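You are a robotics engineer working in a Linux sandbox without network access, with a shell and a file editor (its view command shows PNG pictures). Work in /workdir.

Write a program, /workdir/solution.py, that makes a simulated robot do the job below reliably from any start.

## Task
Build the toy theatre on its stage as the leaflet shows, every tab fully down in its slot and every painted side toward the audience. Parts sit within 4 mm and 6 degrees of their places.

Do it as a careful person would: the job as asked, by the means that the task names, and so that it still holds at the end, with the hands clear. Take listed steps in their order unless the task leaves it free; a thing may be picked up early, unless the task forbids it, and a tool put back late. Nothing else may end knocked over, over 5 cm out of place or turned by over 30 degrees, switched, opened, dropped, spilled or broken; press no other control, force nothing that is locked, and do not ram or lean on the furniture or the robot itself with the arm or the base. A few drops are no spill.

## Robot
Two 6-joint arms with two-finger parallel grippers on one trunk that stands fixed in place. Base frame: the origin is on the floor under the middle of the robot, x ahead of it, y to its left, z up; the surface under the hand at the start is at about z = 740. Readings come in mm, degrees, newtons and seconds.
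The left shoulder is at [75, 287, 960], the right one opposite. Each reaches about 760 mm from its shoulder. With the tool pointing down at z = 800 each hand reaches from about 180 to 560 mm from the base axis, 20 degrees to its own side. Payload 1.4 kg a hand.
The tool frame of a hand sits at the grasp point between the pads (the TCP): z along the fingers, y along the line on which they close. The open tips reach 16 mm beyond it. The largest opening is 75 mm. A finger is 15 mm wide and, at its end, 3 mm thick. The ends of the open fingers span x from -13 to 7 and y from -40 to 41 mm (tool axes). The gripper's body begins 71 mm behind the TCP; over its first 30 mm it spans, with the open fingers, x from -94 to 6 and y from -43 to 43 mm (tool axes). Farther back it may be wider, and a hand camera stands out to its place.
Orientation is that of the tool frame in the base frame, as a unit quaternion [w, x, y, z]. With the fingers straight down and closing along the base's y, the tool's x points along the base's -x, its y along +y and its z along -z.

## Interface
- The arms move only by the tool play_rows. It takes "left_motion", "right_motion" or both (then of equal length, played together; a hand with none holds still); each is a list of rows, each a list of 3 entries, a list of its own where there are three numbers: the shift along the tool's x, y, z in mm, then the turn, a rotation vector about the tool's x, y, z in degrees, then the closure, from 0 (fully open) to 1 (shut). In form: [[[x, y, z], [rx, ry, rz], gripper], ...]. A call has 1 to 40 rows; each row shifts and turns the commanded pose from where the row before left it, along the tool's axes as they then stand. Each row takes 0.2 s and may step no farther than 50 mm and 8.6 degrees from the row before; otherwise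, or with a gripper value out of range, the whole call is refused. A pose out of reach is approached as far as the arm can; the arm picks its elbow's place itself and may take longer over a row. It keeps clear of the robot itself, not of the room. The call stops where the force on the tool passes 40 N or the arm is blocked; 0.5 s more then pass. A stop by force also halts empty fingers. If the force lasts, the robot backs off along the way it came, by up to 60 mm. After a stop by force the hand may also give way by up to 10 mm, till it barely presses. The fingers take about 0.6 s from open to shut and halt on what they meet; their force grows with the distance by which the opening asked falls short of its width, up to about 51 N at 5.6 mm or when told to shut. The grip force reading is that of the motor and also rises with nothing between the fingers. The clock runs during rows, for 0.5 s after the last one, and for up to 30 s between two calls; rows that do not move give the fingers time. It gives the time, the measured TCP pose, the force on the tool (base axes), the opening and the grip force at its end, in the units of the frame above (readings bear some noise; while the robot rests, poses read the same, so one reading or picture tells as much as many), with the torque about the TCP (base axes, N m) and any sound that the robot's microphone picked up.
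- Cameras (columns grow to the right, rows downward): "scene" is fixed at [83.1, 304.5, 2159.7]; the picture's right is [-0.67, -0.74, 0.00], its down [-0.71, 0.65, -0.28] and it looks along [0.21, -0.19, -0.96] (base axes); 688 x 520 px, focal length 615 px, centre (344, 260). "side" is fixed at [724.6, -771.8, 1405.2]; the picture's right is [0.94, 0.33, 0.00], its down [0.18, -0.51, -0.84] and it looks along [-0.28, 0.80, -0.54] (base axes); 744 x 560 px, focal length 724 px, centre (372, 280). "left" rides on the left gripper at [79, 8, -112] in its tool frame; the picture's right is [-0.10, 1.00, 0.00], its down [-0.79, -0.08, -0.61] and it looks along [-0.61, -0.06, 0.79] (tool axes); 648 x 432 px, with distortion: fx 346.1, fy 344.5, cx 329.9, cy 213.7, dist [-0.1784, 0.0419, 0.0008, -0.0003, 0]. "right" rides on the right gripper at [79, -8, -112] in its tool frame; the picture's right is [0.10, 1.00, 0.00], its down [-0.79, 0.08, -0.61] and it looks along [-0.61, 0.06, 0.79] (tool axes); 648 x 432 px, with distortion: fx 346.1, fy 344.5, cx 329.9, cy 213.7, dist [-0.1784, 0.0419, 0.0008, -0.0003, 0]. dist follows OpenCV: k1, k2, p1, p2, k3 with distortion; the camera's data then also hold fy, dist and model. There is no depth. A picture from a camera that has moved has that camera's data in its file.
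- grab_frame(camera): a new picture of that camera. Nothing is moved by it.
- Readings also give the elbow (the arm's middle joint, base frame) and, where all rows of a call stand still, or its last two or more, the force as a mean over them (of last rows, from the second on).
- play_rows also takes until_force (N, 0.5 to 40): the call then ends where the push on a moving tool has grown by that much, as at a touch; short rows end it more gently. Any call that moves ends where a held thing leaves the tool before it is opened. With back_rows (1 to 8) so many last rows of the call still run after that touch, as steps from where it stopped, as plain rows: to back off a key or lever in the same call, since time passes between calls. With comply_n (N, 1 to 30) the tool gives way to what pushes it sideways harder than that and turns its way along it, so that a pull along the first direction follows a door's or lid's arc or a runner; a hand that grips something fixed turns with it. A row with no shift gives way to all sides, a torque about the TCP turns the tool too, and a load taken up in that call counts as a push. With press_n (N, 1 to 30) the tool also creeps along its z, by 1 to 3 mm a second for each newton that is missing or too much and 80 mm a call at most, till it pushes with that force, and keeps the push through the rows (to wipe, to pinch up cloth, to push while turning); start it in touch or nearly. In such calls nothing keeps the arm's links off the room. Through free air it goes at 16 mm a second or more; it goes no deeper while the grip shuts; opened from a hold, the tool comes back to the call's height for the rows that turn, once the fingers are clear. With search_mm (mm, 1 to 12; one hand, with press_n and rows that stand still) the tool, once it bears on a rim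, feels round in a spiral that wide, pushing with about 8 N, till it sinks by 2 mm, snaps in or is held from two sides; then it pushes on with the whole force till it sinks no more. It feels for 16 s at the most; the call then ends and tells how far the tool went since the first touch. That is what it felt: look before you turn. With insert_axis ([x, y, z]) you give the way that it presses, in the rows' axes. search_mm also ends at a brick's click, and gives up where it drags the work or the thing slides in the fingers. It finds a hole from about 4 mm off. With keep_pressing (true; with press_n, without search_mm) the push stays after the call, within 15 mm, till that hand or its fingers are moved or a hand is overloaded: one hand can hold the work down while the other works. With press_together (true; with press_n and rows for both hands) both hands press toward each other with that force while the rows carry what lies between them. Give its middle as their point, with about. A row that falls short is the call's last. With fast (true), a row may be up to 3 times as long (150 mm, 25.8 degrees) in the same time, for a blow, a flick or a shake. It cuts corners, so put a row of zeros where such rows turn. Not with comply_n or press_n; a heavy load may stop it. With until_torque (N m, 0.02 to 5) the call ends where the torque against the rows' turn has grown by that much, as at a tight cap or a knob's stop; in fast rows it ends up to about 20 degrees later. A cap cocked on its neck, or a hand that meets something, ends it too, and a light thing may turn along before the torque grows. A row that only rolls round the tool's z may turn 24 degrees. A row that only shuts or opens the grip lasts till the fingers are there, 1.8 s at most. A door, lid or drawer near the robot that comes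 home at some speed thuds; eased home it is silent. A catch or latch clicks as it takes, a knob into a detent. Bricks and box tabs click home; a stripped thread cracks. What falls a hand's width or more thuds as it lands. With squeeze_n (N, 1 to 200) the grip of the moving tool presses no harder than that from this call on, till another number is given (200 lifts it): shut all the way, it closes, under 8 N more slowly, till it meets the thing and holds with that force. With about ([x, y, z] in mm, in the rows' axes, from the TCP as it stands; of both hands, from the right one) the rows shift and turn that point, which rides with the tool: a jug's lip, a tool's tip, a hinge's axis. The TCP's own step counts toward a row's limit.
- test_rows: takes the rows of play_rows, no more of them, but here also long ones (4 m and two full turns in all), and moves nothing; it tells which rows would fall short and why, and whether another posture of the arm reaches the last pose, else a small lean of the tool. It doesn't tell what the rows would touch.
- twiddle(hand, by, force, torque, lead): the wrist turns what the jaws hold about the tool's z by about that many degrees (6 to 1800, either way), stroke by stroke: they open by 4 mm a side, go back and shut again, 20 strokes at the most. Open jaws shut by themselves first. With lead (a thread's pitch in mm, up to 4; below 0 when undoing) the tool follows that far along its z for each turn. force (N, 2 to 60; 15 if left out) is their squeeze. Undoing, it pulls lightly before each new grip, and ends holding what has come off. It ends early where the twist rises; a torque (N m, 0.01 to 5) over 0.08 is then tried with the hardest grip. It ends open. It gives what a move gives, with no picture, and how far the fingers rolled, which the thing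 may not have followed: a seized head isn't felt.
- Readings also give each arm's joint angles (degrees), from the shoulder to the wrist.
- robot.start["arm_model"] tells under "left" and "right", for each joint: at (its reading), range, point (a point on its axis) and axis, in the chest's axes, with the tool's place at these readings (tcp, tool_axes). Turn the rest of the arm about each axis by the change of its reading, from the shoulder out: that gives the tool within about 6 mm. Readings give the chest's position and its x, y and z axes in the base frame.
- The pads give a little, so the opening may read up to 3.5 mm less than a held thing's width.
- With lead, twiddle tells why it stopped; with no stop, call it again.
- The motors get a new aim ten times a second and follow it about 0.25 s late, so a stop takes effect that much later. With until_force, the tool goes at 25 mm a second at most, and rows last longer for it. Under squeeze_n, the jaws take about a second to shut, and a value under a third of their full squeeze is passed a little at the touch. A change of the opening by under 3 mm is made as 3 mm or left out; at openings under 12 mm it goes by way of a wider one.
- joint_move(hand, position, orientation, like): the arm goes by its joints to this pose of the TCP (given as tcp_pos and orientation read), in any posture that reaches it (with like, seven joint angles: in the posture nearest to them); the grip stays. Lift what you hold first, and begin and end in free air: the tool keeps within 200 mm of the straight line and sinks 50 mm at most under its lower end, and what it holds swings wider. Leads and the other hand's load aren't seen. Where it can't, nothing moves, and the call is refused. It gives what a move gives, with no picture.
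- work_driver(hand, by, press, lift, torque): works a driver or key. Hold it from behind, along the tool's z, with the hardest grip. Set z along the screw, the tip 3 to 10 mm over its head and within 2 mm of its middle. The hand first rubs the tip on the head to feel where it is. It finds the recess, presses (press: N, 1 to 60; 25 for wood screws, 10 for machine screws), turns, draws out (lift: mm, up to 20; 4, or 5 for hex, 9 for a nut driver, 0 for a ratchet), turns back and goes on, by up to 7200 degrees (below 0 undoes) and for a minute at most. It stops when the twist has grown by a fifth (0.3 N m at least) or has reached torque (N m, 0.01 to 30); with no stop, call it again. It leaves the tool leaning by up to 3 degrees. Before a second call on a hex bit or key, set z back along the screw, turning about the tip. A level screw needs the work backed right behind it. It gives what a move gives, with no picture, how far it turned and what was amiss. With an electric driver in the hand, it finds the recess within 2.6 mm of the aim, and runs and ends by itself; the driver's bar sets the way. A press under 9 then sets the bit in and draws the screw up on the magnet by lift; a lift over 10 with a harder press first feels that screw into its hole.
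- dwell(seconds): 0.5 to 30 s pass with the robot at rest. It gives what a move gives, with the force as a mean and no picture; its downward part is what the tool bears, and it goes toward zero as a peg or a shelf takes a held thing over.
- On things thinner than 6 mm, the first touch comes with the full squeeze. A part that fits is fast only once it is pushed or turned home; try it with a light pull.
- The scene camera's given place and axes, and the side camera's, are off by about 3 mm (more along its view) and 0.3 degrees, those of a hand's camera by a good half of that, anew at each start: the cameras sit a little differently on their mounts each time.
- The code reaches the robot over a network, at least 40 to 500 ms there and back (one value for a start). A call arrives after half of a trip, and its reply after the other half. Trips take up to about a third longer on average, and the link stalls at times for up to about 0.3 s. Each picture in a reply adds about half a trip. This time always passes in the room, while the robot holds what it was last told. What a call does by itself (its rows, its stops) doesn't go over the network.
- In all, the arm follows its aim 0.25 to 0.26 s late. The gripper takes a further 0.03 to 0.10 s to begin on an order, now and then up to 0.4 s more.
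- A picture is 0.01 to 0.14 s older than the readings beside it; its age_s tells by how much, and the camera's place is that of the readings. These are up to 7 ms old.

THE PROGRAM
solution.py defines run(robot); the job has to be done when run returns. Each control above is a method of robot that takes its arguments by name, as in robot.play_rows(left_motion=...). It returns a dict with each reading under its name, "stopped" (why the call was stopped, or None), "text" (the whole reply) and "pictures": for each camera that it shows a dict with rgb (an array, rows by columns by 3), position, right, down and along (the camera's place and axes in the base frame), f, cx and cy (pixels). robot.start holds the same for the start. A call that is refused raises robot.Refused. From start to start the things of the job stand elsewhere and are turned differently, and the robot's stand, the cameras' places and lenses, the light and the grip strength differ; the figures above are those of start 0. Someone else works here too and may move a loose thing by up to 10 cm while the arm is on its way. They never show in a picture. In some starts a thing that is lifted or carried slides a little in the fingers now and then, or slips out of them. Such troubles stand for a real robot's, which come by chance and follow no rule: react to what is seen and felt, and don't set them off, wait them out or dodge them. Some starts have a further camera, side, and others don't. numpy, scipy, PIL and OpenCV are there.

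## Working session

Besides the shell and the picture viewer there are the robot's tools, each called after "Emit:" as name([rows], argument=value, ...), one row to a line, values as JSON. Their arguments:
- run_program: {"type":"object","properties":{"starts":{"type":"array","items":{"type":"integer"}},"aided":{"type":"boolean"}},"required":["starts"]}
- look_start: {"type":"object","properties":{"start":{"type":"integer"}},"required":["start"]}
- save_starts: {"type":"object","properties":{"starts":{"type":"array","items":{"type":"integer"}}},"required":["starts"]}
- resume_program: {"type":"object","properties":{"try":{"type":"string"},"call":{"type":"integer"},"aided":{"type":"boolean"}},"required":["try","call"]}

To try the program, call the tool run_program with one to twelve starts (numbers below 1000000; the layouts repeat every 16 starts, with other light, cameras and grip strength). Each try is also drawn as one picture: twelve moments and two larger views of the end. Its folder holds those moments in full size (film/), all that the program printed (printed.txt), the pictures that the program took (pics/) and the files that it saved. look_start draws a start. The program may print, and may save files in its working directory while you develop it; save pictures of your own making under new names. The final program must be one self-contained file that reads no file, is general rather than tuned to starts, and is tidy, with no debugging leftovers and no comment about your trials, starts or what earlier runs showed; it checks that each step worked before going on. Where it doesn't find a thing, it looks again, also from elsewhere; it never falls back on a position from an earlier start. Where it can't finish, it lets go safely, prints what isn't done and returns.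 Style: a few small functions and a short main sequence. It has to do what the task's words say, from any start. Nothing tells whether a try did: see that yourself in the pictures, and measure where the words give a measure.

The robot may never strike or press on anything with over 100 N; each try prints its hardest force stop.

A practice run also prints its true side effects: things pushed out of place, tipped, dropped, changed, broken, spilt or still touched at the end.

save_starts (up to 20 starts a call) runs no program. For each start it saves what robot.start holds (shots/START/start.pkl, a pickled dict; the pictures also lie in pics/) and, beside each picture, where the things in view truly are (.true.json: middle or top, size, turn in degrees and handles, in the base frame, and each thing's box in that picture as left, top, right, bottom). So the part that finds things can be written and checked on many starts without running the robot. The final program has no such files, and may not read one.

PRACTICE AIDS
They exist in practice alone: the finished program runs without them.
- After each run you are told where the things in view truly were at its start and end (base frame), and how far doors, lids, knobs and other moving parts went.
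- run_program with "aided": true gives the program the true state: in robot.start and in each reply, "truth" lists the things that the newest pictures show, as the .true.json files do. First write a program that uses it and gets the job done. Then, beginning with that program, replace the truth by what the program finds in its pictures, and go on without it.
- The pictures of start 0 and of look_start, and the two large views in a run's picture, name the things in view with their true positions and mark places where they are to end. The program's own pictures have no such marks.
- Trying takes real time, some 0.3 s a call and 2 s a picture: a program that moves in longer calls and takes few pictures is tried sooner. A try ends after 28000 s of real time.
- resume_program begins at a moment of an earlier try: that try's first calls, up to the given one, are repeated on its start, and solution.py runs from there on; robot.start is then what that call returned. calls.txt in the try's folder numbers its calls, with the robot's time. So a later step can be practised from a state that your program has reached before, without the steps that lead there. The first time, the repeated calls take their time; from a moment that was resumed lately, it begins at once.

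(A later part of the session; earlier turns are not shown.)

View /workdir/v/m052_0.png

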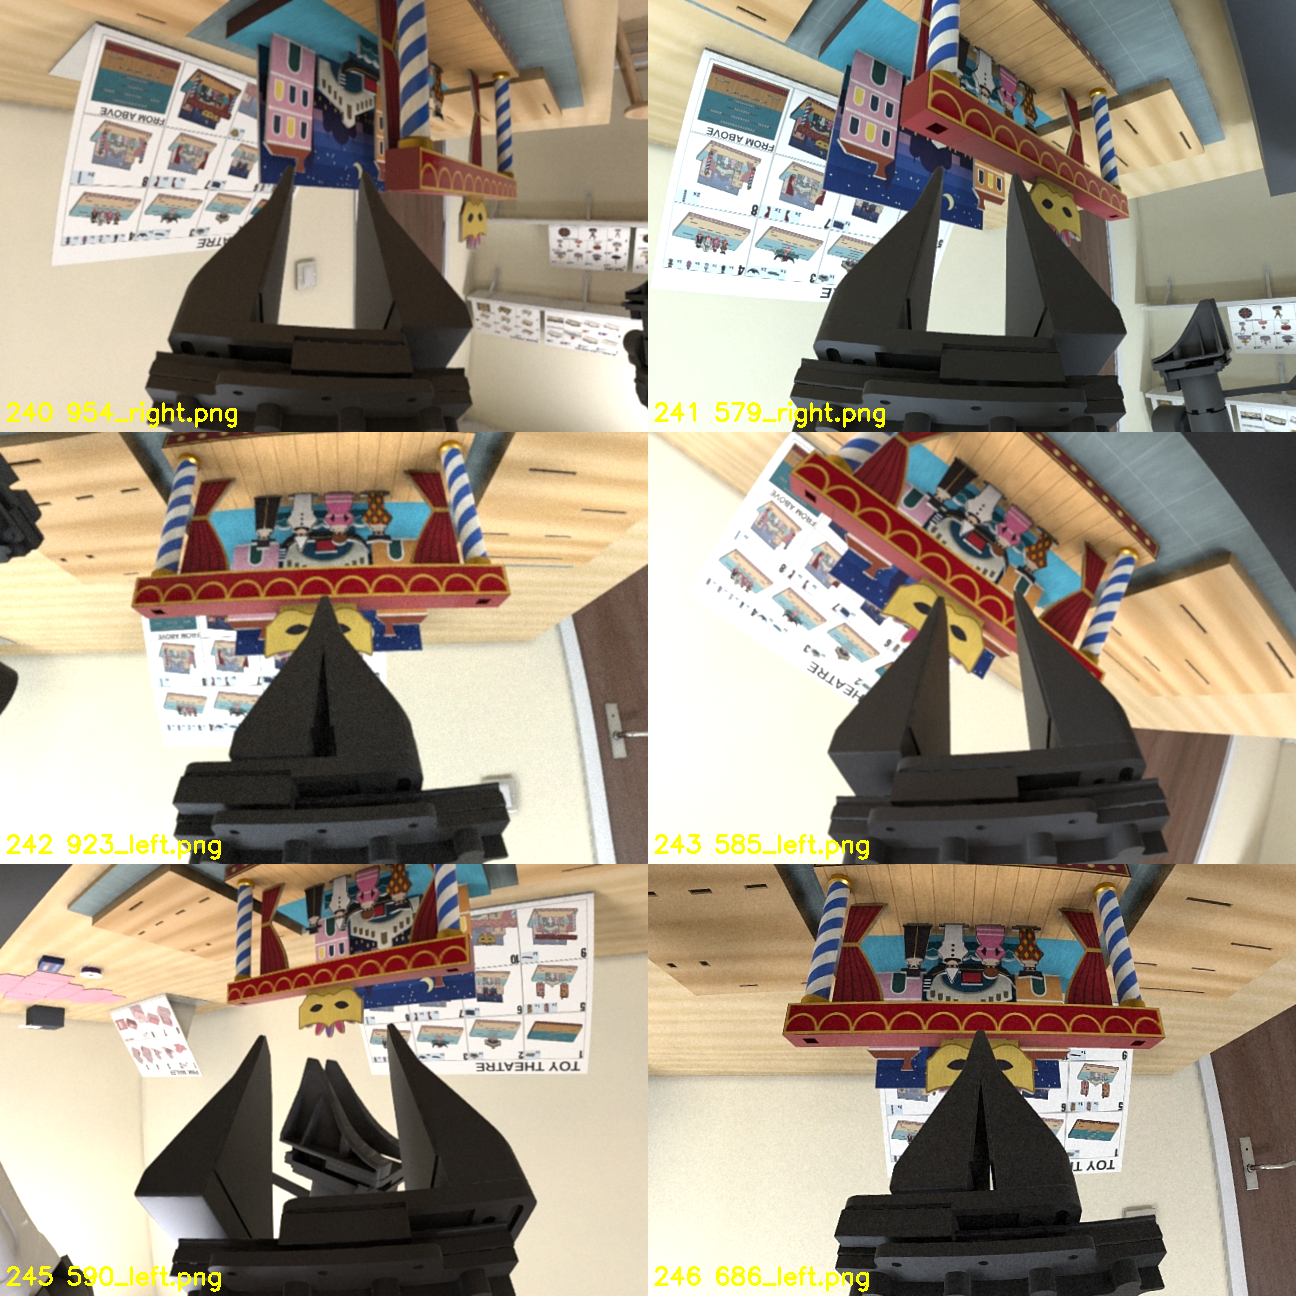

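View /workdir/v/m052_1.png

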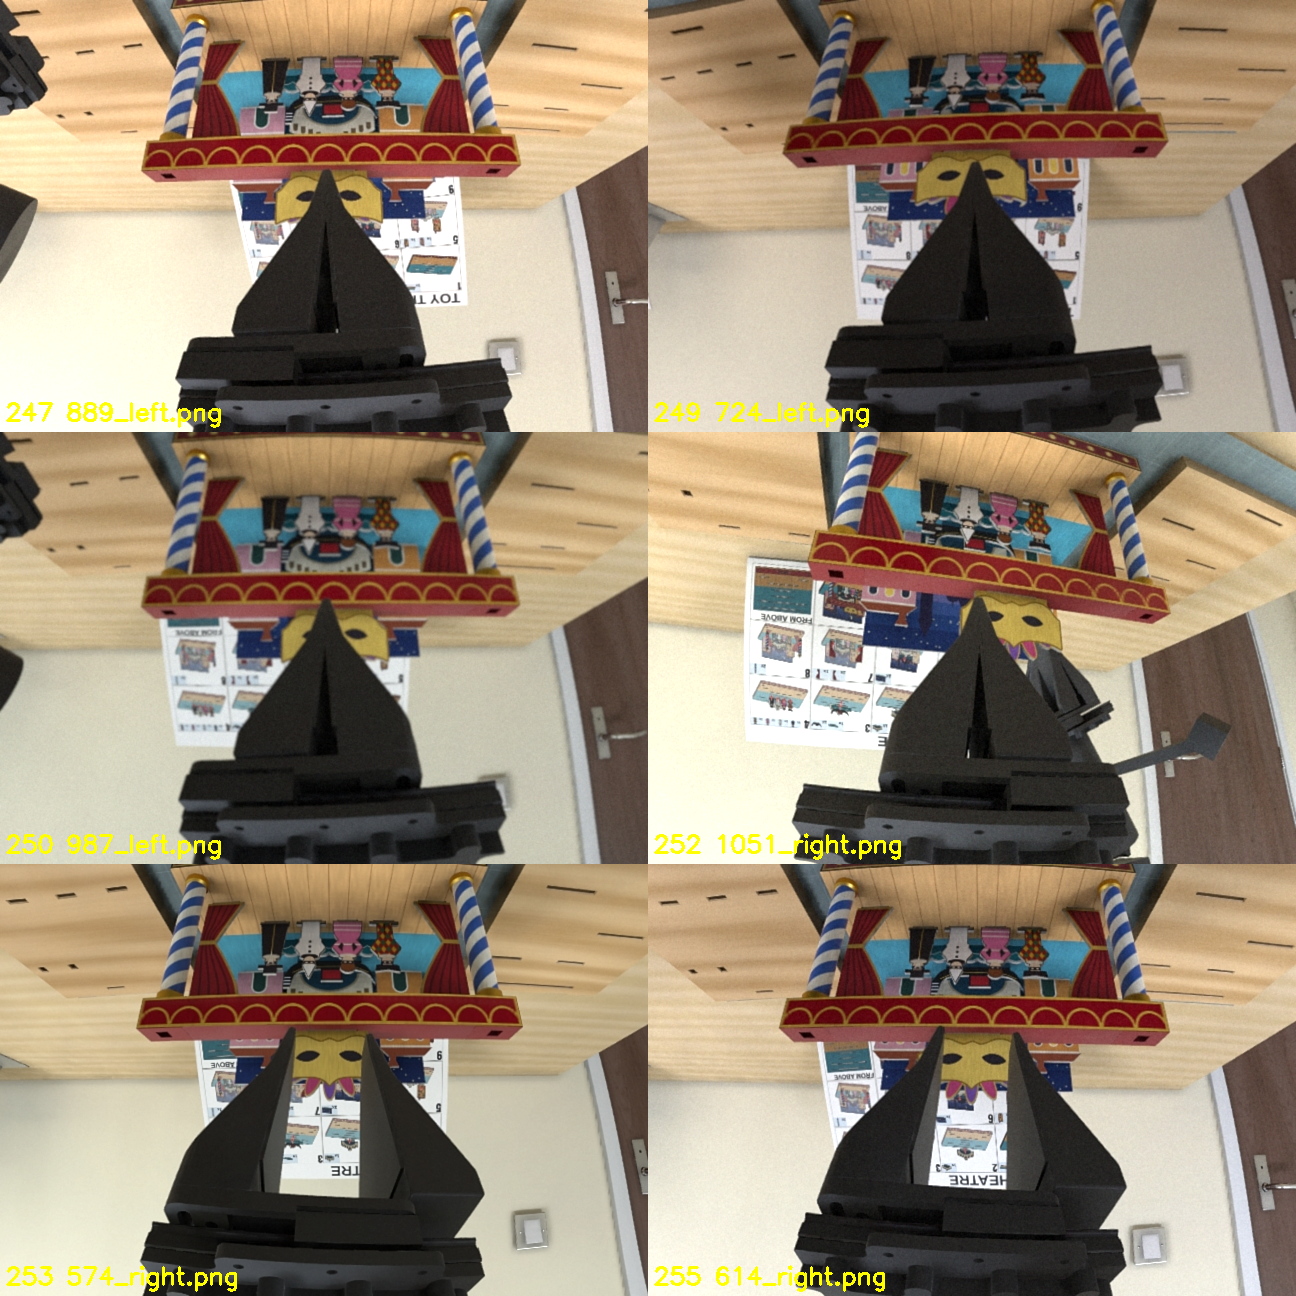

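```bash
cd /workdir; cmp solution.py runs/052_start255/solution.py && echo "identical to the tested file"; python3 -m py_compile solution.py && echo compiles; sed -n 1,20p solution.py; grep -nE "open\(|pickle|imwrite|imread|truth|np\.load|DEBUG|TODO|trial|practice|\"side\"" solution.py; echo "--- prints"; grep -n "print(" solution.py; wc -l solution.py
```

```text
identical to the tested file
compiles
"""Builds the toy theatre. Lengths are in mm, angles in degrees, poses are 4 x 4 matrices."""
import contextlib
import itertools

import cv2
import numpy as np
from numpy.linalg import inv, norm
from scipy.optimize import least_squares
from scipy.sparse.csgraph import dijkstra
from scipy.spatial.distance import cdist
from scipy.spatial.transform import Rotation


class Trouble(Exception):
    """A step did not work."""


# ---------------------------------------------------------------- geometry

def pose(shift=(0, 0, 0), turn=(0, 0, 0)):
--- prints
1837:            print(f"{step.__name__} {things[0].name if things else ''}: {trouble}")
1868:    print("The theatre is built." if built else "Not in place: " + ", ".join(undone or ["backdrop"]))
1868 solution.py
```

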